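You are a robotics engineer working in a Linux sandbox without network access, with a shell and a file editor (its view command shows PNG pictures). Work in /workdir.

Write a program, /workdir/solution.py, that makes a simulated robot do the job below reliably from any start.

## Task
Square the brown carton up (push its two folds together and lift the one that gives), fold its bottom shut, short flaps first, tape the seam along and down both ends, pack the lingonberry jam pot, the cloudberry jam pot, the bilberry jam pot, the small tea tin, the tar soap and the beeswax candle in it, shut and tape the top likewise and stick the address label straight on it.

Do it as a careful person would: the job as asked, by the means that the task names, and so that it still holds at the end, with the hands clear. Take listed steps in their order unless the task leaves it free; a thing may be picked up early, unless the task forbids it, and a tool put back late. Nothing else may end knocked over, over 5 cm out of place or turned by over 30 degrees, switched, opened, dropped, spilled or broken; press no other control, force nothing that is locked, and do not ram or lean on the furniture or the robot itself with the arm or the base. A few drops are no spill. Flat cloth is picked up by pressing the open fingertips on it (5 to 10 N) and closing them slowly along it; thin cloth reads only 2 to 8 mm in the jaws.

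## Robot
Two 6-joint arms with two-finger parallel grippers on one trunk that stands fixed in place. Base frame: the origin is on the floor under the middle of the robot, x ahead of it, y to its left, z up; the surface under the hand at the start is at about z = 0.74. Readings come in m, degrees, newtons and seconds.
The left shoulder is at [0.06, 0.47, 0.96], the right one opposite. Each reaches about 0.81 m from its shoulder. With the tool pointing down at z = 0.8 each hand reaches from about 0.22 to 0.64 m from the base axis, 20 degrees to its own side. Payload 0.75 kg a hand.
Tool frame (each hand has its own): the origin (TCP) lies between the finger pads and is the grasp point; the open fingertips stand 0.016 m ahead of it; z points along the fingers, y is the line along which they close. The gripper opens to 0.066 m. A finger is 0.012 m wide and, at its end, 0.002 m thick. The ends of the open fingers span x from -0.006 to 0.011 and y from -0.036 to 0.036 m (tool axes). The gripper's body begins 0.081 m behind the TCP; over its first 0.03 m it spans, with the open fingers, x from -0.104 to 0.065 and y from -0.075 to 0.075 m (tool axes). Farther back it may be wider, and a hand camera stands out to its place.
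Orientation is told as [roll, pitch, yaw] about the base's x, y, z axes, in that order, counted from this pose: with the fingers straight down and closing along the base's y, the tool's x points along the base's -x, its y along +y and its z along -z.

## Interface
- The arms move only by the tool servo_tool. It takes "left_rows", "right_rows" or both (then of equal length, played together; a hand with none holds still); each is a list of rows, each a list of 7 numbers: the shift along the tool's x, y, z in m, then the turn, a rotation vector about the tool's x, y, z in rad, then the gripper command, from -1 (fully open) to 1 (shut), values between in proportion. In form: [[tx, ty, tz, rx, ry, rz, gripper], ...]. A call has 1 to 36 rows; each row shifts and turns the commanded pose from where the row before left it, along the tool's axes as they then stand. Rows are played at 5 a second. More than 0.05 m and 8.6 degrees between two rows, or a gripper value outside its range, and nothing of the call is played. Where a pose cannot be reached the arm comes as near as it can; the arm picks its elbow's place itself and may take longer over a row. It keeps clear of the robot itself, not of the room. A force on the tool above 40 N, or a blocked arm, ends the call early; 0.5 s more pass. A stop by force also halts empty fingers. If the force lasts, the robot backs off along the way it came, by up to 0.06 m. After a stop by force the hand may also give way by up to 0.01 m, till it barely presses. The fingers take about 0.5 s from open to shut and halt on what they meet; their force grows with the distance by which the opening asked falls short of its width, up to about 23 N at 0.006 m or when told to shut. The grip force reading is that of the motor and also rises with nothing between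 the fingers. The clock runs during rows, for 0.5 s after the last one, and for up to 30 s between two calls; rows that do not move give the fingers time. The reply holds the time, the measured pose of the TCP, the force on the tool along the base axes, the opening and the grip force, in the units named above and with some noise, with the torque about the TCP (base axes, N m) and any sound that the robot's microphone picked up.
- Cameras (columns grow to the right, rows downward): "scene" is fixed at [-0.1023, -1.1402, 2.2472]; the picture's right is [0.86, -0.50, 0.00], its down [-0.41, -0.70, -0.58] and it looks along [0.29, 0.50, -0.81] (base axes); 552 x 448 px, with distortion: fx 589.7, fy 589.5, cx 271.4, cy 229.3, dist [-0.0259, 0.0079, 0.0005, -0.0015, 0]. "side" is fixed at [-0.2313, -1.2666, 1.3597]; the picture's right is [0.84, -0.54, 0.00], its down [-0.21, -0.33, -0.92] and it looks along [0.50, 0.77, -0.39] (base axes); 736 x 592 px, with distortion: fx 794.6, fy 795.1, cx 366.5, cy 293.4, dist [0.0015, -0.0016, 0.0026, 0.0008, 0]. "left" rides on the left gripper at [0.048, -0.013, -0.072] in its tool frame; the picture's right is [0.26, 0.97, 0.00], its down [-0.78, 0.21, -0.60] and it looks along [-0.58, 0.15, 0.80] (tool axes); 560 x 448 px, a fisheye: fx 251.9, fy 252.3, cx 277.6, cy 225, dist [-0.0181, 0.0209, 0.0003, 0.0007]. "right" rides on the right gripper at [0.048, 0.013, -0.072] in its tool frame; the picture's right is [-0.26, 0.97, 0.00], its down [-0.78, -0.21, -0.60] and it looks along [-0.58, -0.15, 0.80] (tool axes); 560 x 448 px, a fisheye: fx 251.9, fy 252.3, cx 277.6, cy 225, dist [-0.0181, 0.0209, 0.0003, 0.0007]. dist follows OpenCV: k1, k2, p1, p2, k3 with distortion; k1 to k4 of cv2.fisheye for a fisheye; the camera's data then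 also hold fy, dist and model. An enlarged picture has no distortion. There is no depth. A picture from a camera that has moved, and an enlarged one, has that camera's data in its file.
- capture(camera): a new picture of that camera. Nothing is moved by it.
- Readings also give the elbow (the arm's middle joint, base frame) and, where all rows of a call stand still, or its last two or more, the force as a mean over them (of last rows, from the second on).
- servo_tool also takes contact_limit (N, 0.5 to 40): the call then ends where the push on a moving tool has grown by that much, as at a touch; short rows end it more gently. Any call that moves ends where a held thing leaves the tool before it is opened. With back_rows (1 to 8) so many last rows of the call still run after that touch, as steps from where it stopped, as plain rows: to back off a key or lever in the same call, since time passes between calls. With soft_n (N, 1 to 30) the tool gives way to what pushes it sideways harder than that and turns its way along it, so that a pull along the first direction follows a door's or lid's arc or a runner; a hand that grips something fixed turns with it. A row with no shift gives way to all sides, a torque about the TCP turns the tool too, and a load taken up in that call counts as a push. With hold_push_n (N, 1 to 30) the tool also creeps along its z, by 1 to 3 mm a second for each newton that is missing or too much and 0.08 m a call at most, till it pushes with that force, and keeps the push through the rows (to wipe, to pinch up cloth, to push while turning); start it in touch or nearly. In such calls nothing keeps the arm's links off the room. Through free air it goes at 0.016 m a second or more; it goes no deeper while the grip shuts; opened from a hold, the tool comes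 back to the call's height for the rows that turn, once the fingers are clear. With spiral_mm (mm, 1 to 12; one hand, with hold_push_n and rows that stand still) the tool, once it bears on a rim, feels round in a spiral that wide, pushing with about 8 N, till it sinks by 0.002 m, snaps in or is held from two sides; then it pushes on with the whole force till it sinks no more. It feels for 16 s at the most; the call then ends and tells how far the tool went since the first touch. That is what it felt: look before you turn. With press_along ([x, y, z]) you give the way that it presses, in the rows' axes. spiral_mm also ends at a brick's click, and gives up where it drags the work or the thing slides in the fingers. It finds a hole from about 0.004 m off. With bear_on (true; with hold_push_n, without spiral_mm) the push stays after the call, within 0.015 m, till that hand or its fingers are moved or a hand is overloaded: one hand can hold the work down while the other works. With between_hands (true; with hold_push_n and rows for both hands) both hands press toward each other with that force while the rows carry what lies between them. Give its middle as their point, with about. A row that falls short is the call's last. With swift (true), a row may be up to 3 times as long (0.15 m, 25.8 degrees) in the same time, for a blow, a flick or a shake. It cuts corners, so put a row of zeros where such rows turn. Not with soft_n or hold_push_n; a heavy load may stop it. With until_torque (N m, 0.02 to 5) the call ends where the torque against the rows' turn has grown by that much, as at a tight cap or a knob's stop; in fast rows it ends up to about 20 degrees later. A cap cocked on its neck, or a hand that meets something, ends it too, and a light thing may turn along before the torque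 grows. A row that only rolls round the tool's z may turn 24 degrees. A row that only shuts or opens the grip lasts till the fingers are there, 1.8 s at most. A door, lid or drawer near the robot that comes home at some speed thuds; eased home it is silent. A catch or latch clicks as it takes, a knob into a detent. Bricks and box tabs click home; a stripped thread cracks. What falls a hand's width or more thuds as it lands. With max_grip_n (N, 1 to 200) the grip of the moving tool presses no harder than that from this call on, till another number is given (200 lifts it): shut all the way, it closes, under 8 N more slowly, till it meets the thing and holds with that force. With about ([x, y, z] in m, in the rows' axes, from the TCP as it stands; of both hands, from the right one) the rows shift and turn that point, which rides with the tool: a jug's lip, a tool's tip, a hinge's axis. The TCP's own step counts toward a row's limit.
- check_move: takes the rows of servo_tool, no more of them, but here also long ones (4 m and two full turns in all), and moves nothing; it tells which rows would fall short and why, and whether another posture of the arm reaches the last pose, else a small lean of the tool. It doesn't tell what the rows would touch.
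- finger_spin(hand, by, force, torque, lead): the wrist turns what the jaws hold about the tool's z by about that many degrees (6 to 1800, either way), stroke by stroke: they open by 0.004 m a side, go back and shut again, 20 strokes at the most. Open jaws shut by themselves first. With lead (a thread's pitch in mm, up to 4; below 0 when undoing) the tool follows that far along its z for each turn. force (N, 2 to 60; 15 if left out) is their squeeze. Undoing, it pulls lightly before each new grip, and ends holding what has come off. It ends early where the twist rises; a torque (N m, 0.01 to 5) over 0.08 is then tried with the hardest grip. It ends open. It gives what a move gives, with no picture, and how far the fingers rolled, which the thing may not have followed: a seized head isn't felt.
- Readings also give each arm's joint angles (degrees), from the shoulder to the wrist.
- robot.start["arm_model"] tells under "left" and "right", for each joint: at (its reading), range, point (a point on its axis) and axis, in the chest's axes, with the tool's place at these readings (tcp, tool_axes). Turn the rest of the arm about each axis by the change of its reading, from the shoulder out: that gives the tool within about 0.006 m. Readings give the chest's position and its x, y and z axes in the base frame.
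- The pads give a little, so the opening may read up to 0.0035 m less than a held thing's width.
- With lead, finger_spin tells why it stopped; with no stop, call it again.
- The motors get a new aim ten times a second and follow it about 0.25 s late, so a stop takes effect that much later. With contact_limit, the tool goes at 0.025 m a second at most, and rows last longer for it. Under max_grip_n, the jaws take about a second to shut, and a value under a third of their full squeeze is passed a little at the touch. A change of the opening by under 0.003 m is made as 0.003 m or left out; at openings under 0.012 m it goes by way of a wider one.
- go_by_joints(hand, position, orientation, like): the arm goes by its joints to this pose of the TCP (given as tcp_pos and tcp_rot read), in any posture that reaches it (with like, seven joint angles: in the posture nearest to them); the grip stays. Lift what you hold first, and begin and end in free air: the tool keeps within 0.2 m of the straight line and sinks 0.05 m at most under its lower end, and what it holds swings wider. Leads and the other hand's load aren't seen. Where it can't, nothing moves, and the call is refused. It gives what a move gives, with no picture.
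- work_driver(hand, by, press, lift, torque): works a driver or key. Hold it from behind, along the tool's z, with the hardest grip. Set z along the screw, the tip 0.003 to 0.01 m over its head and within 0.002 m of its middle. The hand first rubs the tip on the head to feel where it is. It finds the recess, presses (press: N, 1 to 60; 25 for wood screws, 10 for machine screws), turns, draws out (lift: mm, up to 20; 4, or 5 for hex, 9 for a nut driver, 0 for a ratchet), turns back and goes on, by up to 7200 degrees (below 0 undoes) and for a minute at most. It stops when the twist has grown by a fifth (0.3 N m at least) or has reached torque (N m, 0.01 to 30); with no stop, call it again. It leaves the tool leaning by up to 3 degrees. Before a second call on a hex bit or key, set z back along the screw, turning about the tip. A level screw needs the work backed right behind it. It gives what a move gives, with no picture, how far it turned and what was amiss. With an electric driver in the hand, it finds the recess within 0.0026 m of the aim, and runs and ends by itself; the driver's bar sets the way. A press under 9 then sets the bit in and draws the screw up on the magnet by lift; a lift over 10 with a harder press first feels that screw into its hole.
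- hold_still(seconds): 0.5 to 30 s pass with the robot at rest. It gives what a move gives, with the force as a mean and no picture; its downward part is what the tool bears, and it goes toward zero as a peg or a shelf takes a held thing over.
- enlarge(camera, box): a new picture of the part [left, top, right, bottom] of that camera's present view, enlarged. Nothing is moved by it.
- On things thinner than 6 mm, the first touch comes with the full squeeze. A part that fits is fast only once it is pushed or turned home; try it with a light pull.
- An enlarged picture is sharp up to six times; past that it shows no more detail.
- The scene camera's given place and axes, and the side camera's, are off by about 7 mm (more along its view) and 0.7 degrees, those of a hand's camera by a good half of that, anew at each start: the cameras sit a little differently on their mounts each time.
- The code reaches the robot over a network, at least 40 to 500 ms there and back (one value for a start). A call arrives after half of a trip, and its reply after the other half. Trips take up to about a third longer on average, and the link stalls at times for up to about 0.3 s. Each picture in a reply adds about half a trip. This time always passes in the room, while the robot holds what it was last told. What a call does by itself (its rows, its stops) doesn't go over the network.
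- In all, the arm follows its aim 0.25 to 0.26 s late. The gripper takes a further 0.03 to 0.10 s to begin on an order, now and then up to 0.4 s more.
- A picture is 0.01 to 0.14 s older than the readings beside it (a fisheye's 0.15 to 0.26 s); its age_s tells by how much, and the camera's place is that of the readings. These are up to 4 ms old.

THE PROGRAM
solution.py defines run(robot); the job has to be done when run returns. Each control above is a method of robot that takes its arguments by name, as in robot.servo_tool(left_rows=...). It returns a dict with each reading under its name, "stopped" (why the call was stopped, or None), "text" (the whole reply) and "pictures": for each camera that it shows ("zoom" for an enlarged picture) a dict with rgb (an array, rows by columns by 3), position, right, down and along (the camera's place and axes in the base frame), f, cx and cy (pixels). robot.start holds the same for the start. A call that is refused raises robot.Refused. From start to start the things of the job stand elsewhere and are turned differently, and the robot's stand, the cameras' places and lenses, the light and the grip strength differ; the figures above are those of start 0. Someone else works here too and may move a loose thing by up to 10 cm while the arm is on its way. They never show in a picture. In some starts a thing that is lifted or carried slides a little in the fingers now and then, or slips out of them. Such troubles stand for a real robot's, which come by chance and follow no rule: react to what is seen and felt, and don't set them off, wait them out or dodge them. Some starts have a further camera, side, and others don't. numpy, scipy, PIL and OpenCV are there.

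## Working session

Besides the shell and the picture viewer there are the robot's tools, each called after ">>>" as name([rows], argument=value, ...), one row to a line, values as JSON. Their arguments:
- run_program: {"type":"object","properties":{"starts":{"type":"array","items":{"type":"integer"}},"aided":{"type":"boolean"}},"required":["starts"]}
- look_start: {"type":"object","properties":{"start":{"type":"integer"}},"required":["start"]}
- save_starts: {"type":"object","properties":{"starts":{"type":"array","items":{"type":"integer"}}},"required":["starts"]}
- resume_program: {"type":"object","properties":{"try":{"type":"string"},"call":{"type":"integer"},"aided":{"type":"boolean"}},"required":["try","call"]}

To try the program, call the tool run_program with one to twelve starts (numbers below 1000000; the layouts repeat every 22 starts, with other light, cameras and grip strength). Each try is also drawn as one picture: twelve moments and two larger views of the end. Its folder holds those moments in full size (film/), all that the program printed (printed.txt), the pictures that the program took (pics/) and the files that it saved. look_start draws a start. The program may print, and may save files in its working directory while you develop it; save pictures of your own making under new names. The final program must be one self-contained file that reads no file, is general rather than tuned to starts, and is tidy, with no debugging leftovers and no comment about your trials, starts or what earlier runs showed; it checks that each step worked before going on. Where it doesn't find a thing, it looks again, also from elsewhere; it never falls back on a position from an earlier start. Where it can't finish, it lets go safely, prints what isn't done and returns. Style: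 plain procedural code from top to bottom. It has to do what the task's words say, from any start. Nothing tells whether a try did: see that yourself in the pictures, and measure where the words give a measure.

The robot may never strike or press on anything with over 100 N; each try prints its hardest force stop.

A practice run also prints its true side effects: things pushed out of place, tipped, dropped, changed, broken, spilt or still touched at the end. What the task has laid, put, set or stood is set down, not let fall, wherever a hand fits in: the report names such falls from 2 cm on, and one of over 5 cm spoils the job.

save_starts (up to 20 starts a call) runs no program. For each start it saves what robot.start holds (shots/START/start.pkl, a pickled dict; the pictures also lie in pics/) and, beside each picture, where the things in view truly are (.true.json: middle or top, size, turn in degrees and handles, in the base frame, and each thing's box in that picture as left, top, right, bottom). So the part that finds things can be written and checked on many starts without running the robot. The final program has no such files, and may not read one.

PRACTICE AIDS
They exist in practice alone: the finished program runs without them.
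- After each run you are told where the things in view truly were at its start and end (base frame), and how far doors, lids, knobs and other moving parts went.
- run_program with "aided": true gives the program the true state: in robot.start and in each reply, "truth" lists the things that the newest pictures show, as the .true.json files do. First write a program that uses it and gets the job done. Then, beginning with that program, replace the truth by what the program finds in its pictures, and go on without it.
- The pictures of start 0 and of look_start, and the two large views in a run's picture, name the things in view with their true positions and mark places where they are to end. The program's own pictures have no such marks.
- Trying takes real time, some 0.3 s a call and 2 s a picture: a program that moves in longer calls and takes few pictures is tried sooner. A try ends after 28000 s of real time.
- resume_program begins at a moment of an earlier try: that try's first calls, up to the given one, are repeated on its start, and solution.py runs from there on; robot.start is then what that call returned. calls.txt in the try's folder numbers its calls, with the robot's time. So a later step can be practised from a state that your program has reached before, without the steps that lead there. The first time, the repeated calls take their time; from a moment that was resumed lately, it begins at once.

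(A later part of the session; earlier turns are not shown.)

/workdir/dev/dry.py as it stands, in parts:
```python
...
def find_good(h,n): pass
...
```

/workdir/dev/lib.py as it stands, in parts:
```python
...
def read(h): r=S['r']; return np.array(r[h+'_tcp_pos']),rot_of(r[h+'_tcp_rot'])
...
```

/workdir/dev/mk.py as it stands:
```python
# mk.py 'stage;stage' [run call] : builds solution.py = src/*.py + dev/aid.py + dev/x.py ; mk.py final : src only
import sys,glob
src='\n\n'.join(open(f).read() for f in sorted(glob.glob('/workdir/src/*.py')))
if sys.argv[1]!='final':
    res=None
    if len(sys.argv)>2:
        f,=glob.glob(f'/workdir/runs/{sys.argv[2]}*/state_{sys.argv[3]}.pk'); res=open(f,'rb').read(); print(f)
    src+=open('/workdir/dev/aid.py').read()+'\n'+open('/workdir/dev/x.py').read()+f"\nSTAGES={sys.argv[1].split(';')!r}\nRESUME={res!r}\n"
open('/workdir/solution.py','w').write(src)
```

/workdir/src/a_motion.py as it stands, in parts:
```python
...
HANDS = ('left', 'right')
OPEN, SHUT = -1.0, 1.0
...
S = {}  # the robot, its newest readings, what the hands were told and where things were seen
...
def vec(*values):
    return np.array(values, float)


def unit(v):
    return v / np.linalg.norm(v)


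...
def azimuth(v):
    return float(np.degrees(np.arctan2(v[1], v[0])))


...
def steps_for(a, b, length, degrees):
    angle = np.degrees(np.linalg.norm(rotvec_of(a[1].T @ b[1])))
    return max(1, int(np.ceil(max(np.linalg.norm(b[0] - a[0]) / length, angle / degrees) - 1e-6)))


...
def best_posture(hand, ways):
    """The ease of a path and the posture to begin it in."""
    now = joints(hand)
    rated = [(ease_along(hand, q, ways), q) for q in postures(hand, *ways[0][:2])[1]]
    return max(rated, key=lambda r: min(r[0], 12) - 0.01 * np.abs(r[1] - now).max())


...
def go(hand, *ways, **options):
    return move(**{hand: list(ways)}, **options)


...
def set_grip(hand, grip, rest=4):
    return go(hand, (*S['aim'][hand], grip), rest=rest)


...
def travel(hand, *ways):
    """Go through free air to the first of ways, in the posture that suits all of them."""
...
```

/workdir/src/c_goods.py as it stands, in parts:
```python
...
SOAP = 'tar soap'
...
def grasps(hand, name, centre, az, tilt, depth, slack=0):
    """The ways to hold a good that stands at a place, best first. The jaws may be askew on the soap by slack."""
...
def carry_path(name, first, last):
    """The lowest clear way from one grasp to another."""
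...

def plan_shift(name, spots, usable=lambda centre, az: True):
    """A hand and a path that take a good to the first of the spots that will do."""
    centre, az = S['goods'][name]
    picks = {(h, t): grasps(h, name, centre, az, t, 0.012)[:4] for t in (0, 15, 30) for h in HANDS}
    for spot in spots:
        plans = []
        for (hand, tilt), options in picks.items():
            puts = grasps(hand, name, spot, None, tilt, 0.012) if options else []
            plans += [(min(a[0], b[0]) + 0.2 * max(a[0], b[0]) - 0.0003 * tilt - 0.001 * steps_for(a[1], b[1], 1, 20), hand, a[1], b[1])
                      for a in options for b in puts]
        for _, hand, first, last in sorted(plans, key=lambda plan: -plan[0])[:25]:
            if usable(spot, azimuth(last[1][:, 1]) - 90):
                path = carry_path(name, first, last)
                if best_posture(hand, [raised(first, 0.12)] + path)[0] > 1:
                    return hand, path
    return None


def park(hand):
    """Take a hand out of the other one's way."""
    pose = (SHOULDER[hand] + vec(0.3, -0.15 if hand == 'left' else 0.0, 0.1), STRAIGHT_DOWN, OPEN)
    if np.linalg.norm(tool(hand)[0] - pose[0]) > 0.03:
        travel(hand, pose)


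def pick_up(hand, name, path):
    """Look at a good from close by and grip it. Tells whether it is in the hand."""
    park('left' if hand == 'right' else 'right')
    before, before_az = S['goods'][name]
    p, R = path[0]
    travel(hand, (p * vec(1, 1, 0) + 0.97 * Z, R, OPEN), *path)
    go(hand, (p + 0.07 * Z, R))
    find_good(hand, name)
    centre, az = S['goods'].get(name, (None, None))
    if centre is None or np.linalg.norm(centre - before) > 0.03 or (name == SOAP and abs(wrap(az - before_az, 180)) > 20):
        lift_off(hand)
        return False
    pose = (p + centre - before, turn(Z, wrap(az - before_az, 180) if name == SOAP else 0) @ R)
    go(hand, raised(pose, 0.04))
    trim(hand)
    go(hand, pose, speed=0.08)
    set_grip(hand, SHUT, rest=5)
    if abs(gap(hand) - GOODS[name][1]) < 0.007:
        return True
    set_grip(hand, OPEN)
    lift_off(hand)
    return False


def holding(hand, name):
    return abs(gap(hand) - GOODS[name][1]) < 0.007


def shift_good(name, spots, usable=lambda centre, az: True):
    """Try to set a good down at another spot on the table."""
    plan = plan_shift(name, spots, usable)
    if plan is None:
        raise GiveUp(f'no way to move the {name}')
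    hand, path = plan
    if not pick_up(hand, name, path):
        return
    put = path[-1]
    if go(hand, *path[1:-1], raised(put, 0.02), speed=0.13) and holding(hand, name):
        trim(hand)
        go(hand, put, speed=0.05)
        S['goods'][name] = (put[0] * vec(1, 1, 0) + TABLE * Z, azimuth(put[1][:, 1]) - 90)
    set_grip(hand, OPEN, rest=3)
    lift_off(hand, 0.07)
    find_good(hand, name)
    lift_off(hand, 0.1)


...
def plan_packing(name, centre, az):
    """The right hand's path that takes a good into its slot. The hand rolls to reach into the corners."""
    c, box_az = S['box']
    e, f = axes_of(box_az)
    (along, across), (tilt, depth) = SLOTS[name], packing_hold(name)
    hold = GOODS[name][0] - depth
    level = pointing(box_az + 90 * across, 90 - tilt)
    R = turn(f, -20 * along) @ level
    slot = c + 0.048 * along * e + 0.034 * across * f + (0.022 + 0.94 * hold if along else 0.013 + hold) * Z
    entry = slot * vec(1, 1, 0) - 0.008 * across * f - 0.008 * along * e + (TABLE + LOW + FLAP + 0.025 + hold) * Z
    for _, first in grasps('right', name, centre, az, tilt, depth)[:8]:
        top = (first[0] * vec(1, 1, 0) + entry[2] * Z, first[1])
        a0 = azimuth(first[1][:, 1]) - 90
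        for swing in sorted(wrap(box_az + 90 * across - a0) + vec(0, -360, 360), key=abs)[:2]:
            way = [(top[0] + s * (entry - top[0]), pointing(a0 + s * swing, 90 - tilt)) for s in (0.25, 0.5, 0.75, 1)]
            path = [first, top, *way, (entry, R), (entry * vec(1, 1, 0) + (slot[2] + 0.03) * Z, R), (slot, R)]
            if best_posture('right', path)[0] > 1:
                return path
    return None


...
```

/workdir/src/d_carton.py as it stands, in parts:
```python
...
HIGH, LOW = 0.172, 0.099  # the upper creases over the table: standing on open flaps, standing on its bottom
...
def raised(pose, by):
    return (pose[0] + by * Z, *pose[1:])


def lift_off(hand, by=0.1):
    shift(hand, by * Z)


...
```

```bash
cd /workdir && python3 - <<'E'
s=open('src/c_goods.py').read()
old=s[s.index("def plan_shift("):s.index("def park(")]
new='''def plan_shift(name, spots, usable=lambda centre, az: True):
    """A hand and a path that take a good to the first of the spots that will do."""
    centre, az = S['goods'][name]
    depths = {tilt: 0.003 + tilt / 9000 if name == SOAP else 0.012 + tilt / 9000 for tilt in (0, 15, 30, 45, 60)}
    picks = {(h, t): grasps(h, name, centre, az, t, depths[t], 24)[:4] for t in depths for h in HANDS}
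    for spot in spots:
        plans = []
        for (hand, tilt), options in picks.items():
            puts = grasps(hand, name, spot, None, tilt, depths[tilt]) if options else []
            plans += [(min(a[0], b[0]) + 0.2 * max(a[0], b[0]) - 0.0003 * tilt - 0.001 * steps_for(a[1], b[1], 1, 20), hand, a[1], b[1])
                      for a in options for b in puts]
        for _, hand, first, last in sorted(plans, key=lambda plan: -plan[0])[:25]:
            if usable(spot, azimuth(last[1][:, 1]) - 90):
                path = carry_path(name, first, last)
                if best_posture(hand, [hover(first)] + path)[0] > 1:
                    return hand, path
    return None


def hover(grasp, distance=0.13):
    """The pose from which the hand comes down to a grasp."""
    p, R = grasp[:2]
    return p + distance * unit(Z - R[:, 2]), R, OPEN


'''
s=s.replace(old,new)
s=s.replace("""    travel(hand, (p * vec(1, 1, 0) + 0.97 * Z, R, OPEN), *path)
    go(hand, (p + 0.07 * Z, R))
""","""    travel(hand, hover(path[0], 0.17), *path)
    go(hand, hover(path[0], 0.09))
""")
s=s.replace("go(hand, raised(pose, 0.04))","go(hand, hover(pose, 0.04))")
s=s.replace("distance=0.13","distance=0.17").replace("hover(path[0], 0.17)","hover(path[0])")
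s=s.replace("""        top = (first[0] * vec(1, 1, 0) + entry[2] * Z, first[1])
""","""        top = hover(first, (entry[2] - first[0][2]) * 0.98)[:2]
""")
s=s.replace("path = [first, top, *way,","path = [first, raised(first, 0.03), top, *way,")
s=s.replace("""    set_grip(hand, OPEN, rest=3)
    lift_off(hand, 0.07)
    find_good(hand, name)
    lift_off(hand, 0.1)
""","""    set_grip(hand, OPEN, rest=3)
    back_off(hand, name)
""")
s=s.replace("""def holding(""","""def back_off(hand, name):
    \"\"\"Draw the open hand back from a good and see where that stands.\"\"\"
    pose = S['aim'][hand]
    go(hand, hover(pose, 0.09))
    find_good(hand, name)
    go(hand, hover(pose))


def holding(""")
open('src/c_goods.py','w').write(s)
E
cat > dev/dryall.sh <<'E'
cd /workdir; python3 dev/mk.py "$(cat dev/ALL)" && (python3 dev/dry.py $(seq 0 10) > /tmp/a.txt 2>&1 & python3 dev/dry.py $(seq 11 21) > /tmp/b.txt 2>&1; wait; cat /tmp/a.txt /tmp/b.txt | grep -v '^GAVE' | sed 's/MOVE //g; s/  */ /g; s/0\././g; s/\[ /[/g; s/LOW EASE/E/g; s/==== end//; s/ [0-9:]*$//'| cut -c1-700)
E
bash dev/dryall.sh
```

```text
0 cpu 2 tar s [.33 .11] [.37 .16] | cloud [.44 .08] [.31 -.55] | lingo [.49 -.04] [.46 -.83] | beesw [.39 -.05] [.28 -.82] | bilbe [.55 -.18] [.35 -.89] | small [.43 -.2 ] [.28 -.62] | tar s [.37 .16] [.35 -.01] | ==== shut_flaps(LOW) 341 t729 20:08:51 | ==== tape_seam(LOW) 373 t803 20:08:51 |  429 t927
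1 cpu 1 tar s [.36 .08] [.63 -.37] | bilbe [.49 .05] [.63 -.46] | beesw [.44 -.02] [.63 -.56] | small [.41 -.1 ] [.29 -.58] | lingo [.5 -.12] [.45 -.8 ] | E -0 left back_off:374 | cloud [.36 .16] [.36 -.01] | ==== shut_flaps(LOW) 326 t693 20:08:52 | ==== tape_seam(LOW) 358 t767 20:08:52 |  414 t891
2 cpu 2 beesw [.42 .08] [.56 .12] | small [.3 .04] [.25 .04] | bilbe [.38 -.03] [.24 -.51] | cloud [.34 -.11] [.55 -.69] | lingo [.54 -.13] [.44 -.74] | tar s [.4 .16] [.35 -.02] | beesw [.56 .12] [.35 -.02] | ==== shut_flaps(LOW) 345 t724 20:08:54 | ==== tape_seam(LOW) 377 t798 20:08:54 |  433 t921
3 cpu 1 beesw [.29 .02] [.63 -.37] | cloud [.37 -. ] [.29 -.58] | bilbe [.46 -.09] [.63 -.46] | small [.3 -.12] [.3 -.8] | lingo [.49 .16] [.36 -.01] | ==== shut_flaps(LOW) 318 t676 20:08:56 | ==== tape_seam(LOW) 350 t750 20:08:56 |  406 t874
4 cpu 1 tar s [.31 .09] [.25 .07] | lingo [.43 .05] [.25 -.54] | beesw [.42 -.06] [.24 -.42] | cloud [.34 .16] [.35 -. ] | bilbe [.48 .16] [.35 -. ] | small [.44 .28] [.35 -. ] | tar s [.25 .07] [.35 -. ] | ==== shut_flaps(LOW) 342 t707 20:08:57 | ==== tape_seam(LOW) 374 t780 20:08:57 |  430 t902
5 cpu 2 beesw [.27 -.02] [.25 .05] | small [.36 -.08] [.26 -.54] | bilbe [.24 -.09] [.24 -.42] | lingo [.46 -.16] [.25 -.64] | tar s [.44 -.06] [.26 -.75] | cloud [.56 -.16] [.41 -.79] | ==== shut_flaps(LOW) 326 t691 20:08:59 | ==== tape_seam(LOW) 358 t764 20:08:59 |  414 t889
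6 cpu 1 beesw [.32 .1 ] [.28 -.66] | E -2 right back_off:374 | lingo [.52 .02] [.61 -.6 ] | cloud [.66 .25] [.36 -.02] | bilbe [.45 .33] [.36 -.02] | small [.49 .25] [.36 -.02] | tar s [.5 .16] [.36 -.02] | ==== shut_flaps(LOW) 332 t703 20:09:00 | ==== tape_seam(LOW) 364 t776 20:09:00 |  420 t898
7 cpu 8 bilbe [.45 .09] [.61 -.37] | beesw [.36 -.01] [.59 -.54] | small [.27 -.02] [.26 -.76] | tar s [.35 -.15] [.61 -.63] | lingo [.46 -.2 ] [.62 -.46] | tar s [.61 -.63] [.4 .02] | ==== shut_flaps(LOW) 325 t698 20:09:08 | ==== tape_seam(LOW) 357 t772 20:09:08 |  413 t897
8 cpu 1 tar s [.38 . ] [.29 -.55] | small [.51 -.03] [.5 -.8] | beesw [.4 -.1] [.29 -.64] | cloud [.49 -.12] [.29 -.82] | lingo [.51 .07] [.36 -.01] | E -0 left back_off:374 | bilbe [.36 .18] [.36 -.01] | tar s [.29 -.55] [.36 -.01] | ==== shut_flaps(LOW) 339 t719 20:09:10 | ==== tape_seam(LOW) 371 t793 20:09:10 |  427 t915
9 cpu 1 beesw [.32 .12] [.62 -.5 ] | cloud [.4 .08] [.32 -.65] | tar s [.4 -.02] [.41 -.71] | E (travel) -0 left look_at:1042 | lingo [.61 -.05] [.35 -.01] | bilbe [.52 .24] [.35 -.01] | small [.42 .28] [.35 -.01] | ==== shut_flaps(LOW) 327 t680 20:09:11 | ==== tape_seam(LOW) 359 t753 20:09:11 |  413 t865
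10 cpu 1 beesw [.35 .09] [.3 -.65] | bilbe [.44 .07] [.4 -.67] | small [.35 -.03] [.48 -.64] | E -6 right back_off:374 | lingo [.44 -.06] [.61 -.64] | cloud [.51 -.13] [.43 -.91] | tar s [.35 -.13] [.31 -.92] | ==== shut_flaps(LOW) 329 t710 20:09:12 | ==== tape_seam(LOW) 361 t784 20:09:12 |  417 t907
11 cpu 1 cloud [.36 .08] [.64 -.42] | beesw [.45 .04] [.34 -.58] | lingo [.58 .04] [.37 -.01] | bilbe [.35 .17] [.37 -.01] | small [.45 .18] [.37 -.01] | tar s [.49 .28] [.37 -.01] | ==== shut_flaps(LOW) 330 t684 20:08:50 | ==== tape_seam(LOW) 362 t758 20:08:50 |  416 t869
12 cpu 1 bilbe [.45 .05] [.64 -.4 ] | E (travel) -2 left look_at:1042 | lingo [.54 .05] [.36 -.01] | cloud [.52 .29] [.36 -.01] | small [.65 .26] [.36 -.01] | tar s [.53 .14] [.36 -.01] | E -1 left back_off:374 | beesw [.38 .24] [.36 -.01] | ==== shut_flaps(LOW) 330 t681 20:08:52 | ==== tape_seam(LOW) 362 t754 20:08:52 |  416 t865
13 cpu 2 cloud [.39 .06] [.63 -.37] | beesw [.32 .06] [.29 -.7 ] | bilbe [.5 .04] [.63 -.46] | lingo [.5 -.06] [.63 -.55] | tar s [.39 -.23] [.38 -.7 ] | E -3 right back_off:374 | small [.55 -.23] [.41 -.92] | ==== shut_flaps(LOW) 325 t693 20:08:53 | ==== tape_seam(LOW) 357 t767 20:08:53 |  413 t890
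14 cpu 2 beesw [.39 .13] [.39 .17] | bilbe [.5 .1] [.43 .27] | cloud [.34 .02] [.34 -.67] | lingo [.46 .01] [.45 -.67] | E -0 left back_off:374 | bilbe [.43 .27] [.36 -.01] | small [.57 -. ] [.36 -.01] | tar s [.55 .27] [.36 -.01] | beesw [.39 .17] [.36 -.01] | ==== shut_flaps(LOW) 353 t734 20:08:55 | ==== tape_seam(LOW) 385 t807 20:08:55 |  441 t932
15 cpu 12 lingo [.34 .1 ] [.33 -.7 ] | tar s [.53 .02] [.54 .04] | beesw [.34 -. ] [.33 -.61] | bilbe [.47 -.1 ] [.39 -.94] | cloud [.35 -.2 ] [.65 -.26] | small [.3 -.28] [.66 -.37] | E (travel) -2 left look_at:1042 | GAVE UP no way to move the cloudberry jam pot |  259 t542
16 cpu 2 tar s [.43 .11] [.31 .25] | small [.39 -.1 ] [.31 -.69] | lingo [.64 -.07] [.37 -. ] | cloud [.55 .18] [.37 -. ] | bilbe [.41 .24] [.37 -. ] | tar s [.31 .25] [.37 -. ] | beesw [.51 .08] [.37 -. ] | ==== shut_flaps(LOW) 343 t720 20:09:09 | ==== tape_seam(LOW) 375 t794 20:09:09 |  431 t919
17 cpu 2 tar s [.46 .04] [.54 .21] | small [.27 . ] [.24 .05] | lingo [.37 -. ] [.24 -.55] | cloud [.55 -.06] [.6 -.28] | bilbe [.42 .15] [.36 -.01] | tar s [.54 .21] [.36 -.01] | E -2 left back_off:374 | beesw [.43 .24] [.36 -.01] | ==== shut_flaps(LOW) 341 t706 20:09:10 | ==== tape_seam(LOW) 373 t780 20:09:10 |  429 t905
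18 cpu 1 beesw [.33 .11] [.46 -.65] | small [.45 .03] [.59 -.64] | cloud [.56 .02] [.35 -.67] | E (travel) -2 left look_at:1042 | lingo [.42 .29] [.36 -.01] | bilbe [.46 .16] [.36 -.01] | GAVE UP no way to move the tar soap |  284 t601
19 cpu 2 cloud [.3 .09] [.25 -.54] | small [.45 .03] [.25 -.72] | tar s [.27 -. ] [.25 .05] | bilbe [.36 -.07] [.36 -.78] | lingo [.48 -.13] [.46 -.82] | tar s [.25 .05] [.36 -.01] | beesw [.58 .1 ] [.36 -.01] | ==== shut_flaps(LOW) 344 t731 20:09:13 | ==== tape_seam(LOW) 376 t804 20:09:13 |  432 t929
20 cpu 1 lingo [.33 .11] [.24 .07] | cloud [.42 .06] [.6 -.26] | small [.3 .03] [.28 -.54] | beesw [.44 -.05] [.58 -.5 ] | bilbe [.55 .12] [.36 -. ] | tar s [.43 .15] [.36 -. ] | ==== shut_flaps(LOW) 330 t695 20:09:14 | ==== tape_seam(LOW) 362 t768 20:09:14 |  418 t893
21 cpu 1 small [.34 .14] [.34 .16] | cloud [.31 -.02] [.63 -.36] | tar s [.44 -.04] [.63 -.45] | beesw [.47 -.12] [.28 -.74] | lingo [.55 -.15] [.61 -.62] | bilbe [.51 .09] [.36 -. ] | small [.34 .16] [.36 -. ] | ==== shut_flaps(LOW) 339 t712 20:09:16 | ==== tape_seam(LOW) 371 t785 20:09:16 |  427 t910
```

```bash
cd /workdir; python3 dev/mk.py 'survey;clear_work_area;place_carton;sq;st'
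```

```text
(no output)
```

>>> run_program(starts=[11,1,8,13], aided=true)

```text
start 11: the program ran to its end; ended at 111 s after 93 calls; force stops 0; side effects: none; picture: runs/071_start11/film.png
truly, at the start (base frame, m): brown carton middle [0.463, -0.125, 0.742], turned -96.0 degrees; lingonberry jam pot middle [0.582, 0.04, 0.771], turned -177.0 degrees; brown carton inside top [0.422, -0.121, 0.818], turned -96.0 degrees; cloudberry jam pot middle [0.36, 0.078, 0.771], turned 178.0 degrees; bilberry jam pot middle [0.352, 0.171, 0.771], turned 70.0 degrees; small tea tin middle [0.45, 0.185, 0.774], turned -1.0 degrees; tar soap middle [0.494, 0.282, 0.753], turned -86.0 degrees; beeswax candle middle [0.452, 0.042, 0.769], turned -46.0 degrees; address label middle [0.625, 0.159, 0.815], turned -93.0 degrees; brown carton left bottom flap middle [0.384, -0.087, 0.748], turned to 0.0 degrees (shut 90.0, open 0.0); brown carton front bottom flap middle [0.378, -0.117, 0.742], turned to 0.0 degrees (shut 90.0, open 0.0); brown carton left wall middle [0.466, -0.095, 0.748], turned to 2.0 degrees (shut 90.0, open 0.0); brown carton back bottom flap middle [0.363, -0.266, 0.751], turned to 0.0 degrees (shut 90.0, open 0.0); brown carton right bottom flap middle [0.364, -0.296, 0.744], turned to -0.0 degrees (shut 90.0, open 0.0); brown carton back wall middle [0.449, -0.274, 0.751], turned to 178.0 degrees (shut 90.0, open 0.0); brown carton right wall middle [0.446, -0.304, 0.744], turned to 2.0 degrees (shut 90.0, open 0.0)
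truly, at the end (base frame, m): brown carton middle [0.439, -0.125, 0.742], turned -93.0 degrees; lingonberry jam pot middle [0.582, 0.04, 0.771], turned -177.0 degrees; brown carton inside top [0.397, -0.123, 0.818], turned -93.0 degrees; cloudberry jam pot middle [0.641, -0.405, 0.771], turned 103.0 degrees; bilberry jam pot middle [0.352, 0.171, 0.771], turned 70.0 degrees; small tea tin middle [0.45, 0.185, 0.774], turned -1.0 degrees; tar soap middle [0.494, 0.282, 0.753], turned -86.0 degrees; beeswax candle middle [0.339, -0.587, 0.769], turned -61.0 degrees; address label middle [0.625, 0.159, 0.815], turned -93.0 degrees; brown carton back wall middle [0.432, -0.275, 0.751], turned to 178.0 degrees (shut 90.0, open 0.0); brown carton right wall middle [0.431, -0.305, 0.744], turned to 2.0 degrees (shut 90.0, open 0.0); brown carton left wall middle [0.441, -0.095, 0.748], turned to 2.0 degrees (shut 90.0, open 0.0); brown carton back bottom flap middle [0.346, -0.271, 0.751], turned to 0.0 degrees (shut 90.0, open 0.0); brown carton back top flap middle [0.519, -0.279, 0.751], turned to 0.0 degrees (shut 90.0, open 0.0); brown carton front bottom flap middle [0.353, -0.121, 0.742], turned to 0.0 degrees (shut 90.0, open 0.0); brown carton front top flap middle [0.526, -0.129, 0.742], turned to 0.0 degrees (shut 90.0, open 0.0)
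truly, parts that move: brown carton left bottom flap turns from 90 (shut) to 0 (open) degrees: 0 at the start, 0 to 0 on the way, 0 at the end; brown carton front bottom flap turns from 90 (shut) to 0 (open) degrees: 0 at the start, 0 to 0 on the way, 0 at the end; brown carton left wall turns from 90 (shut) to 0 (open) degrees: 2 at the start, 2 to 2 on the way, 2 at the end; brown carton back bottom flap turns from 90 (shut) to 0 (open) degrees: 0 at the start, 0 to 0 on the way, 0 at the end; brown carton right bottom flap turns from 90 (shut) to 0 (open) degrees: -0 at the start, -0 to -0 on the way, -0 at the end; brown carton back wall turns from 90 (shut) to 0 (open) degrees: 178 at the start, 178 to 178 on the way, 178 at the end; brown carton right wall turns from 90 (shut) to 0 (open) degrees: 2 at the start, 2 to 2 on the way, 2 at the end; brown carton left top flap turns from 90 (shut) to 0 (open) degrees: 0 at the start, 0 to 0 on the way, 0 at the end
GAVE UP place_carton drag

start 1: the program ran to its end; ended at 212 s after 143 calls; force stops 0; side effects: none; picture: runs/071_start1/film.png
truly, at the start (base frame, m): brown carton middle [0.45, -0.275, 0.742], turned -90.0 degrees; lingonberry jam pot middle [0.496, -0.118, 0.771], turned -61.0 degrees; brown carton inside top [0.408, -0.275, 0.818], turned -90.0 degrees; cloudberry jam pot middle [0.36, 0.163, 0.771], turned -85.0 degrees; bilberry jam pot middle [0.488, 0.052, 0.771], turned -6.0 degrees; small tea tin middle [0.408, -0.104, 0.774], turned 112.0 degrees; tar soap middle [0.363, 0.079, 0.753], turned 65.0 degrees; beeswax candle middle [0.442, -0.015, 0.769], turned 81.0 degrees; address label middle [0.605, -0.02, 0.815], turned -90.0 degrees; brown carton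 front bottom flap middle [0.364, -0.275, 0.742], turned to 0.0 degrees (shut 90.0, open 0.0); brown carton left bottom flap middle [0.367, -0.245, 0.748], turned to 0.0 degrees (shut 90.0, open 0.0); brown carton back bottom flap middle [0.363, -0.425, 0.751], turned to 0.0 degrees (shut 90.0, open 0.0); brown carton left wall middle [0.45, -0.245, 0.748], turned to 2.0 degrees (shut 90.0, open 0.0); brown carton back wall middle [0.45, -0.425, 0.751], turned to 178.0 degrees (shut 90.0, open 0.0); brown carton right bottom flap middle [0.367, -0.455, 0.744], turned to -0.0 degrees (shut 90.0, open 0.0); brown carton right wall middle [0.45, -0.455, 0.744], turned to 2.0 degrees (shut 90.0, open 0.0)
truly, at the end (base frame, m): brown carton middle [0.438, -0.217, 0.742], turned -85.0 degrees; lingonberry jam pot middle [0.623, -0.552, 0.771], turned -91.0 degrees; brown carton inside top [0.396, -0.221, 0.819], turned -85.0 degrees; cloudberry jam pot middle [0.36, 0.163, 0.771], turned -85.0 degrees; bilberry jam pot middle [0.517, 0.073, 0.771], turned -15.0 degrees; small tea tin middle [0.637, -0.443, 0.774], turned 146.0 degrees; tar soap middle [0.274, -0.609, 0.753], turned 78.0 degrees; beeswax candle middle [0.627, -0.368, 0.769], turned 68.0 degrees; address label middle [0.605, -0.02, 0.815], turned -90.0 degrees; brown carton back bottom flap middle [0.366, -0.375, 0.751], turned to 0.2 degrees (shut 90.0, open 0.0); brown carton right bottom flap middle [0.373, -0.404, 0.744], turned to -0.0 degrees (shut 90.0, open 0.0); label feeder middle [0.631, -0.02, 0.777], turned -90.0 degrees; brown carton back wall middle [0.452, -0.367, 0.751], turned to 178.0 degrees (shut 90.0, open 0.0); brown carton left wall middle [0.435, -0.187, 0.748], turned to 2.0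 degrees (shut 90.0, open 0.0); brown carton right wall middle [0.455, -0.397, 0.744], turned to 2.0 degrees (shut 90.0, open 0.0); brown carton left bottom flap middle [0.353, -0.195, 0.748], turned to 0.1 degrees (shut 90.0, open 0.0)
truly, parts that move: brown carton front bottom flap turns from 90 (shut) to 0 (open) degrees: 0 at the start, 0 to 0 on the way, 0 at the end; brown carton left bottom flap turns from 90 (shut) to 0 (open) degrees: 0 at the start, 0 to 0.1 on the way, 0.1 at the end; brown carton back bottom flap turns from 90 (shut) to 0 (open) degrees: 0 at the start, 0 to 0.2 on the way, 0.2 at the end; brown carton left wall turns from 90 (shut) to 0 (open) degrees: 2 at the start, 2 to 2 on the way, 2 at the end; brown carton back wall turns from 90 (shut) to 0 (open) degrees: 178 at the start, 178 to 178 on the way, 178 at the end; brown carton right bottom flap turns from 90 (shut) to 0 (open) degrees: -0 at the start, -0 to -0 on the way, -0 at the end; brown carton right wall turns from 90 (shut) to 0 (open) degrees: 2 at the start, 2 to 2 on the way, 2 at the end; brown carton right top flap turns from 90 (shut) to 0 (open) degrees: -0 at the start, -0 to 0.2 on the way, 0.2 at the end
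GAVE UP st the right arm finds no way

start 8: the program ran to its end; ended at 160 s after 106 calls; force stops 0; side effects: none; picture: runs/071_start8/film.png
truly, at the start (base frame, m): lingonberry jam pot middle [0.513, 0.073, 0.771], turned -123.0 degrees; brown carton inside top [0.443, -0.351, 0.818], turned -88.0 degrees; cloudberry jam pot middle [0.487, -0.115, 0.771], turned 52.0 degrees; bilberry jam pot middle [0.356, 0.177, 0.771], turned 168.0 degrees; small tea tin middle [0.507, -0.029, 0.774], turned -132.0 degrees; tar soap middle [0.381, 0.001, 0.753], turned 27.0 degrees; beeswax candle middle [0.397, -0.099, 0.769], turned -47.0 degrees; address label middle [0.605, -0.02, 0.815], turned -90.0 degrees; brown carton left bottom flap middle [0.401, -0.322, 0.748], turned to 0.0 degrees (shut 90.0, open 0.0); brown carton front bottom flap middle [0.399, -0.353, 0.742], turned to 0.0 degrees (shut 90.0, open 0.0); brown carton left wall middle [0.484, -0.319, 0.748], turned to 2.0 degrees (shut 90.0, open 0.0); brown carton left top flap middle [0.566, -0.316, 0.748], turned to 0.0 degrees (shut 90.0, open 0.0); brown carton back bottom flap middle [0.404, -0.502, 0.751], turned to 0.0 degrees (shut 90.0, open 0.0); brown carton front top flap middle [0.571, -0.346, 0.742], turned to 0.0 degrees (shut 90.0, open 0.0); brown carton back wall middle [0.491, -0.499, 0.751], turned to 178.0 degrees (shut 90.0, open 0.0); brown carton right bottom flap middle [0.41, -0.532, 0.744], turned to -0.0 degrees (shut 90.0, open 0.0)
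truly, at the end (base frame, m): brown carton middle [0.446, -0.208, 0.742], turned -85.0 degrees; lingonberry jam pot middle [0.513, 0.073, 0.771], turned -123.0 degrees; brown carton inside top [0.404, -0.212, 0.818], turned -85.0 degrees; cloudberry jam pot middle [0.41, -0.682, 0.771], turned 21.0 degrees; bilberry jam pot middle [0.356, 0.177, 0.771], turned 168.0 degrees; small tea tin middle [0.297, -0.661, 0.774], turned -120.0 degrees; tar soap middle [0.289, -0.544, 0.753], turned 4.0 degrees; beeswax candle middle [0.303, -0.772, 0.769], turned -78.0 degrees; address label middle [0.605, -0.02, 0.815], turned -90.0 degrees; brown carton back bottom flap middle [0.374, -0.365, 0.751], turned to 0.5 degrees (shut 90.0, open 0.0); label feeder middle [0.631, -0.02, 0.777], turned -90.0 degrees; brown carton right bottom flap middle [0.381, -0.395, 0.744], turned to -0.0 degrees (shut 90.0, open 0.0); brown carton left wall middle [0.443, -0.178, 0.748], turned to 2.0 degrees (shut 90.0, open 0.0); brown carton back wall middle [0.46, -0.357, 0.751], turned to 178.0 degrees (shut 90.0, open 0.0); brown carton left bottom flap middle [0.361, -0.186, 0.748], turned to 0.2 degrees (shut 90.0, open 0.0); brown carton left top flap middle [0.525, -0.17, 0.748], turned to 0.2 degrees (shut 90.0, open 0.0)
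truly, parts that move: brown carton left bottom flap turns from 90 (shut) to 0 (open) degrees: 0 at the start, 0 to 0.2 on the way, 0.2 at the end; brown carton front bottom flap turns from 90 (shut) to 0 (open) degrees: 0 at the start, 0 to 0.2 on the way, 0.2 at the end; brown carton left wall turns from 90 (shut) to 0 (open) degrees: 2 at the start, 2 to 2 on the way, 2 at the end; brown carton left top flap turns from 90 (shut) to 0 (open) degrees: 0 at the start, 0 to 0.2 on the way, 0.2 at the end; brown carton back bottom flap turns from 90 (shut) to 0 (open) degrees: 0 at the start, 0 to 0.5 on the way, 0.5 at the end; brown carton front top flap turns from 90 (shut) to 0 (open) degrees: 0 at the start, 0 to 0.2 on the way, 0.2 at the end; brown carton back wall turns from 90 (shut) to 0 (open) degrees: 178 at the start, 178 to 178 on the way, 178 at the end; brown carton right bottom flap turns from 90 (shut) to 0 (open) degrees: -0 at the start, -0 to -0 on the way, -0 at the end
GAVE UP st the right arm finds no way

start 13: the program ran to its end; ended at 288 s after 168 calls; force stops 0; side effects: parcel tea on the floor; picture: runs/071_start13/film.png
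truly, at the start (base frame, m): brown carton middle [0.45, -0.375, 0.742], turned -90.0 degrees; lingonberry jam pot middle [0.498, -0.055, 0.771], turned 158.0 degrees; brown carton inside top [0.408, -0.375, 0.818], turned -90.0 degrees; cloudberry jam pot middle [0.388, 0.056, 0.771], turned -103.0 degrees; bilberry jam pot middle [0.495, 0.042, 0.771], turned -72.0 degrees; small tea tin middle [0.546, -0.231, 0.774], turned -142.0 degrees; tar soap middle [0.39, -0.226, 0.753], turned 114.0 degrees; beeswax candle middle [0.315, 0.055, 0.769], turned 166.0 degrees; address label middle [0.605, -0.12, 0.815], turned -90.0 degrees; brown carton left bottom flap middle [0.368, -0.345, 0.748], turned to 0.0 degrees (shut 90.0, open 0.0); brown carton front bottom flap middle [0.364, -0.375, 0.742], turned to 0.0 degrees (shut 90.0, open 0.0); brown carton left wall middle [0.45, -0.345, 0.748], turned to 2.0 degrees (shut 90.0, open 0.0); brown carton back bottom flap middle [0.364, -0.525, 0.751], turned to 0.0 degrees (shut 90.0, open 0.0); brown carton back wall middle [0.45, -0.525, 0.751], turned to 178.0 degrees (shut 90.0, open 0.0); brown carton left top flap middle [0.532, -0.345, 0.748], turned to 0.0 degrees (shut 90.0, open 0.0); brown carton right bottom flap middle [0.368, -0.555, 0.744], turned to -0.0 degrees (shut 90.0, open 0.0)
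truly, at the end (base frame, m): brown carton middle [0.45, -0.375, 0.742], turned -90.0 degrees; lingonberry jam pot middle [0.632, -0.516, 0.771], turned -173.0 degrees; brown carton inside top [0.408, -0.375, 0.818], turned -90.0 degrees; cloudberry jam pot middle [0.63, -0.368, 0.771], turned -117.0 degrees; bilberry jam pot middle [0.645, -0.435, 0.764], turned -61.0 degrees; small tea tin middle [0.268, 0.085, 0.024], turned -45.0 degrees; tar soap middle [0.376, -0.698, 0.753], turned 105.0 degrees; beeswax candle middle [0.279, -0.692, 0.769], turned -179.0 degrees; address label middle [0.605, -0.12, 0.815], turned -90.0 degrees; brown carton left top flap middle [0.532, -0.345, 0.748], turned to 0.3 degrees (shut 90.0, open 0.0); brown carton left wall middle [0.45, -0.345, 0.748], turned to 2.0 degrees (shut 90.0, open 0.0); brown carton front top flap middle [0.536, -0.375, 0.742], turned to 0.0 degrees (shut 90.0, open 0.0); brown carton left bottom flap middle [0.368, -0.345, 0.748], turned to 0.0 degrees (shut 90.0, open 0.0); brown carton front bottom flap middle [0.364, -0.375, 0.742], turned to 0.0 degrees (shut 90.0, open 0.0); label feeder middle [0.631, -0.12, 0.777], turned -90.0 degrees; brown carton back top flap middle [0.536, -0.525, 0.751], turned to 0.0 degrees (shut 90.0, open 0.0)
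truly, parts that move: brown carton left bottom flap turns from 90 (shut) to 0 (open) degrees: 0 at the start, 0 to 0 on the way, 0 at the end; brown carton front bottom flap turns from 90 (shut) to 0 (open) degrees: 0 at the start, 0 to 0 on the way, 0 at the end; brown carton left wall turns from 90 (shut) to 0 (open) degrees: 2 at the start, 2 to 2 on the way, 2 at the end; brown carton back bottom flap turns from 90 (shut) to 0 (open) degrees: 0 at the start, 0 to 0 on the way, 0 at the end; brown carton back wall turns from 90 (shut) to 0 (open) degrees: 178 at the start, 178 to 178 on the way, 178 at the end; brown carton left top flap turns from 90 (shut) to 0 (open) degrees: 0 at the start, 0 to 0.5 on the way, 0.3 at the end; brown carton right bottom flap turns from 90 (shut) to 0 (open) degrees: -0 at the start, -0 to -0 on the way, -0 at the end; brown carton right wall turns from 90 (shut) to 0 (open) degrees: 2 at the start, 2 to 2 on the way, 2 at the end
GAVE UP clear_work_area the goods could not be moved out of the way
```

```bash
cd /workdir; sed -n '/place_carton/,$p' runs/071_start11/log.txt | cut -c1-170 | head -40; echo; sed -n '/====  sq/,$p' runs/071_start1/log.txt | cut -c1-200
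```

```text
====  place_carton 43 t58 20:11:00
[44] t60 T find_carton:1045 r p [ 0.433 -0.201  1.023] e [-2 -1 -7] [-1  1  0] b [0 0 0] F [-10  -8  -4] gap 66 j [36 21 68  0 92 35]
  @47 bb=0 bt=0 K=178 fb=0 L=2 rb=-0 R=2 [0.463, -0.125, 0.742] -96.0 0
   carton (array([ 0.463, -0.125,  0.74 ]), -96.0)
[48] t62 T drag_flat_carton:542 r p [ 0.453 -0.2    0.833] e [-2  0 -3] [0 1 1] b [0 0 0] F [1 1 3] gap 66 j [34 34 85  0 62 40]
[49] t63 drag_flat_carton:543 r p [ 0.454 -0.199  0.783] e [-1  0 -3] [0 1 0] b [0 0 0] F [1 1 4] gap 66 j [34 39 86  0 56 40]
[50] t64 drag_flat_carton:545 r p [ 0.456 -0.2    0.769] e [0 0 5] [0 0 0] b [1 0 3] F [-2 -1 14] gap 65 j [34 40 87  0 52 40]
[51] t66 drag_flat_carton:546 r p [ 0.456 -0.2    0.769] e [0 0 5] [0 0 0] b [1 0 3] F [0 0 8] gap 65 j [34 40 87  0 52 40]
[52] t68 drag_flat_carton:547 r p [ 0.45  -0.201  0.768] e [12 -7  4] [ 0 -1 -3] b [1 0 3] F [ 7  1 11] gap 65 j [35 39 90  0 50 32]
[53] t70 lift_off:531 r p [ 0.433 -0.2    0.847] e [ -5  -6 -17] [-1  1 -1] b [1 0 3] F [ 1  0 -6] gap 66 j [36 30 88  0 64 31]
[54] t71 T find_carton:1045 r p [ 0.434 -0.198  1.01 ] e [ -1   1 -20] [-2  2  0] b [0 0 0] F [ 1  2 -5] gap 66 j [36 23 68  0 92 36]
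  @57 bb=0 bt=0 K=178 fb=0 lb=0 L=2 R=2 [0.45, -0.126, 0.742] -94.0 0
   carton (array([ 0.45 , -0.126,  0.74 ]), -94.0)
[58] t72 T drag_flat_carton:542 r p [ 0.442 -0.201  0.834] e [-2  0 -2] [0 1 1] b [0 0 0] F [1 1 4] gap 66 j [35 32 88  0 61 38]
[59] t74 drag_flat_carton:543 r p [ 0.442 -0.201  0.784] e [-2  0 -2] [0 1 0] b [0 0 0] F [1 1 3] gap 66 j [35 37 89  0 54 39]
[60] t75 drag_flat_carton:545 r p [ 0.445 -0.2    0.768] e [0 1 4] [0 0 1] b [2 0 1] F [-5 -2 15] gap 65 j [35 39 90  0 51 38]
[61] t77 drag_flat_carton:546 r p [ 0.445 -0.2    0.768] e [0 1 4] [0 0 1] b [2 0 1] F [-3 -2  9] gap 65 j [35 39 90  0 51 38]
[62] t78 drag_flat_carton:547 r p [ 0.447 -0.199  0.768] e [ 9 -4  4] [ 0 -1 -2] b [2 0 1] F [6 2 8] gap 65 j [35 39 90  0 50 31]
[63] t80 lift_off:531 r p [ 0.434 -0.199  0.846] e [ -4  -4 -18] [-1  2 -1] b [2 0 1] F [ 1  0 -7] gap 66 j [36 31 87  0 64 31]
[64] t81 T find_carton:1045 r p [ 0.426 -0.202  1.01 ] e [  1  -1 -20] [-2  2  0] b [0 0 0] F [ 2  2 -5] gap 66 j [36 21 71  0 91 36]
  @67 bb=0 bt=0 K=178 fb=0 L=2 rb=-0 R=2 [0.447, -0.126, 0.742] -94.0 0
   carton (array([ 0.447, -0.126,  0.74 ]), -94.0)
[68] t83 T drag_flat_carton:542 r p [ 0.44  -0.202  0.834] e [-2 -1 -2] [0 0 0] b [0 0 0] F [0 1 4] gap 66 j [35 32 89  0 60 39]
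[69] t84 drag_flat_carton:543 r p [ 0.439 -0.202  0.782] e [-2 -1 -4] [0 0 0] b [0 0 0] F [1 1 4] gap 66 j [35 37 91  0 53 39]
[70] t85 drag_flat_carton:545 r p [ 0.441 -0.201  0.769] e [-1 -1  5] [0 0 0] b [2 1 3] F [-6 -4 15] gap 65 j [35 38 91  0 51 39]
[71] t87 drag_flat_carton:546 r p [ 0.441 -0.202  0.769] e [-1 -1  5] [0 0 0] b [2 1 3] F [-3 -2  9] gap 65 j [35 38 91  0 51 39]
[72] t89 drag_flat_carton:547 r p [ 0.443 -0.201  0.769] e [ 5 -7  5] [ 0  0 -2] b [2 1 3] F [-4 -5 10] gap 65 j [35 39 90  0 51 31]
[73] t90 lift_off:531 r p [ 0.433 -0.2    0.849] e [ -5  -5 -15] [-1  2  0] b [2 1 3] F [ 1  1 -7] gap 66 j [36 30 88  0 64 30]
[74] t92 T find_carton:1045 r p [ 0.422 -0.202  1.011] e [  1  -1 -19] [-1  2  0] b [0 0 0] F [ 2  1 -4] gap 66 j [36 20 72  0 90 36]
  @77 bb=0 bt=0 K=178 fb=0 L=2 rb=-0 R=2 [0.445, -0.124, 0.742] -93.0 0
   carton (array([ 0.445, -0.124,  0.74 ]), -93.0)
[78] t93 T drag_flat_carton:542 r p [ 0.44  -0.199  0.834] e [-2 -1 -2] [0 1 1] b [0 0 0] F [1 0 3] gap 66 j [36 32 88  0 61 38]
[79] t94 drag_flat_carton:543 r p [ 0.439 -0.2    0.785] e [-2 -1 -1] [0 1 0] b [0 0 0] F [1 2 4] gap 66 j [36 37 90  0 54 38]
[80] t96 drag_flat_carton:545 r p [ 0.441 -0.198  0.768] e [0 0 4] [0 0 0] b [2 1 1] F [-3 -2 13] gap 65 j [36 39 90  0 51 38]
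[81] t98 drag_flat_carton:546 r p [ 0.441 -0.198  0.768] e [0 0 4] [0 0 0] b [2 1 1] F [ 0 -1  9] gap 65 j [36 39 90  0 51 38]
[82] t99 drag_flat_carton:547 r p [ 0.443 -0.198  0.768] e [ 5 -3  4] [ 0 -1 -2] b [2 1 1] F [-1 -3 10] gap 65 j [35 39 90  0 50 31]
[83] t101 lift_off:531 r p [ 0.434 -0.199  0.848] e [ -4  -4 -16] [-1  2  0] b [2 1 1] F [ 1  0 -6] gap 66 j [36 31 87  0 64 30]
[84] t102 T find_carton:1045 r p [ 0.422 -0.2    1.011] e [  1  -1 -19] [-1  2  0] b [0 0 0] F [ 2  1 -4] gap 66 j [37 20 72  0 90 37]
  @87 bb=0 bt=0 K=178 fb=0 lb=0 L=2 R=2 [0.442, -0.125, 0.742] -93.0 0
   carton (array([ 0.442, -0.125,  0.74 ]), -93.0)

====  sq 118 t165 20:12:32
[119] t168 T set_stop:561 l p [ 0.415 -0.096  0.84 ] e [ -5   4 -13] [2 1 0] b [0 0 0] F [-11  14   2] gap 66 j [-53  56  48 -23  49  42]
[120] t169 set_stop:562 l p [ 0.416 -0.099  0.777] e [-3  1 -6] [1 0 0] b [0 0 0] F [ 2 -3  4] gap 66 j [-53  62  49 -26  42  46]
[121] t171 set_stop:564 l p [ 0.417 -0.099  0.758] e [-2  1  4] [0 1 0] b [ 3 -1  5] F [-11  16  13] gap 66 j [-53  64  49 -28  40  48]
[122] t173 T pop_open:574 r p [ 0.461 -0.51   0.854] e [-1  0 -1] [0 0 0] b [0 0 0] F [3 0 4] gap 66 j [ -12   22  102   14   61 -115]
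[123] t175 pop_open:575 r p [ 0.461 -0.509  0.779] e [-1  1 -1] [0 0 0] b [0 0 0] F [ 2 -1  4] gap 66 j [ -12   31  105   16   50 -118]
[124] t176 pop_open:577 r p [ 0.462 -0.51   0.76 ] e [-1  0 10] [0 0 0] b [ 1 -1  1] F [-10   1  30] gap 66 j [ -12   33  105   17   47 -120]
[125] t179 pop_open:583 r p [ 0.455 -0.478  0.76 ] e [  0 -18  -5] [ 0  0 -1] b [ 1 -1  1] F [ 9 -8  3] gap 66 j [  -7   32  108   17   45 -115]
[126] t181 pop_open:585 r p [ 0.451 -0.472  0.815] e [ -3 -28 -10] [-1  0 -1] b [ 1 -1  1] F [  2 -11  -4] gap 66 j [  -6   24  108   15   52 -111]
[127] t182 pop_open:588 l p [ 0.418 -0.1    0.758] e [-1  0  4] [0 0 0] b [ 4 -1  5] F [-16  22  14] gap 66 j [-53  64  48 -28  40  49]
[127] t182 pop_open:588 r p [ 0.451 -0.471  0.819] e [ -1 -38 -10] [-1  0 -1] b [ 1 -1  1] F [  3 -15  -3] gap 66 j [  -6   23  108   15   52 -110]
[128] t184 pop_open:588 l p [ 0.418 -0.1    0.758] e [-1  0  4] [0 0 0] b [ 4 -1  5] F [ 1  5 14] gap 66 j [-53  64  48 -28  40  49]
[128] t184 pop_open:588 r p [ 0.452 -0.471  0.82 ] e [  1 -48  -7] [-1  0 -1] b [ 1 -1  1] F [  8 -22   0] gap 66 j [  -6   23  108   14   52 -110]
[129] t185 pop_open:588 l p [ 0.419 -0.1    0.758] e [-1  1  4] [1 0 0] b [ 5 -2  5] F [-13  22  17] gap 66 j [-53  64  48 -27  40  48]
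[129] t185 pop_open:588 r p [ 0.454 -0.471  0.819] e [  4 -57  -5] [-2 -1 -1] b [ 1 -1  1] F [  6 -24   2] gap 66 j [  -6   23  108   14   51 -110]
[130] !! ['stopped in row 3 (right hand): the arm was blocked (hand on something outside); the commanded pose is now the measured one']
[130] t186 pop_open:588 l p [ 0.419 -0.1    0.758] e [0 0 0] [0 0 0] b [0 0 0] F [ 3 -3  0] gap 66 j [-53  64  48 -27  40  49]
[130] t186 pop_open:588 r p [ 0.457 -0.471  0.819] e [0 0 0] [0 0 0] b [0 0 0] F [ 5 -1  0] gap 66 j [  -6   23  108   14   50 -110]
[131] t189 pop_open:594 l p [ 0.42  -0.102  0.759] e [ 0 -3  4] [-1  0  0] b [ 3 -1  5] F [ 8 -9 -2] gap 66 j [-51  62  59 -55  29  75]
[131] t189 pop_open:594 r p [ 0.448 -0.422  0.853] e [-5 -2 -7] [0 1 0] b [0 0 0] F [ 0  0 -6] gap 66 j [ 10  18 107  -6  56 -83]
  @132 bb=0 K=178 lb=0 lt=0 L=2 rb=-0 R=2 [0.438, -0.217, 0.742] -85.0 0
[133] t193 fold_over:601 r p [ 0.441 -0.323  0.885] e [-2 -3  1] [0 0 0] b [0 0 0] F [-8 -6  0] gap 66 j [ 36  29  91 -32  83 -49]
[134] t196 fold_over:603 l p [0.404 0.047 0.913] e [ 1 -3 -1] [0 0 0] b [ 3 -1  5] F [ 5 -4 -5] gap 66 j [-40  24  98 -58  36  86]
[136] t205 fold_over:604 r p [ 0.433 -0.231  0.844] e [ 0 -4  0] [-1  0  0] b [0 0 0] F [-6 -6  1] gap 66 j [ 44  39  79 -25  84 -45]
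[137] t207 fold_over:606 r p [ 0.446 -0.345  0.892] e [ 1 -2 -6] [-1  1  0] b [0 0 0] F [10  6 -2] gap 66 j [ 32  26  94 -30  79 -54]
[138] t209 fold_over:607 r p [ 0.452 -0.424  0.969] e [-2 -1 -8] [0 1 0] b [0 0 0] F [ 1  1 -6] gap 66 j [ 22  14  95 -31  83 -67]
[139] t212 T look_at:1042 r p [ 0.32  -0.382  1.014] e [-1  0 -4] [0 1 0] b [0 0 0] F [ 6 -1  3] gap 66 j [ -9 -30 138  47  61 -85]
  @142 bb=0 K=178 lb=0 L=2 rb=-0 R=2 [0.438, -0.217, 0.742] -85.0 0
====  st 142 t212 20:13:10
   LOW EASE (travel) -8 right stand_up:619
[143] go_by_joints REFUSED it found no way there; nothing moved
GAVE UP the right arm finds no way
==== end 143 t212 20:13:10
```

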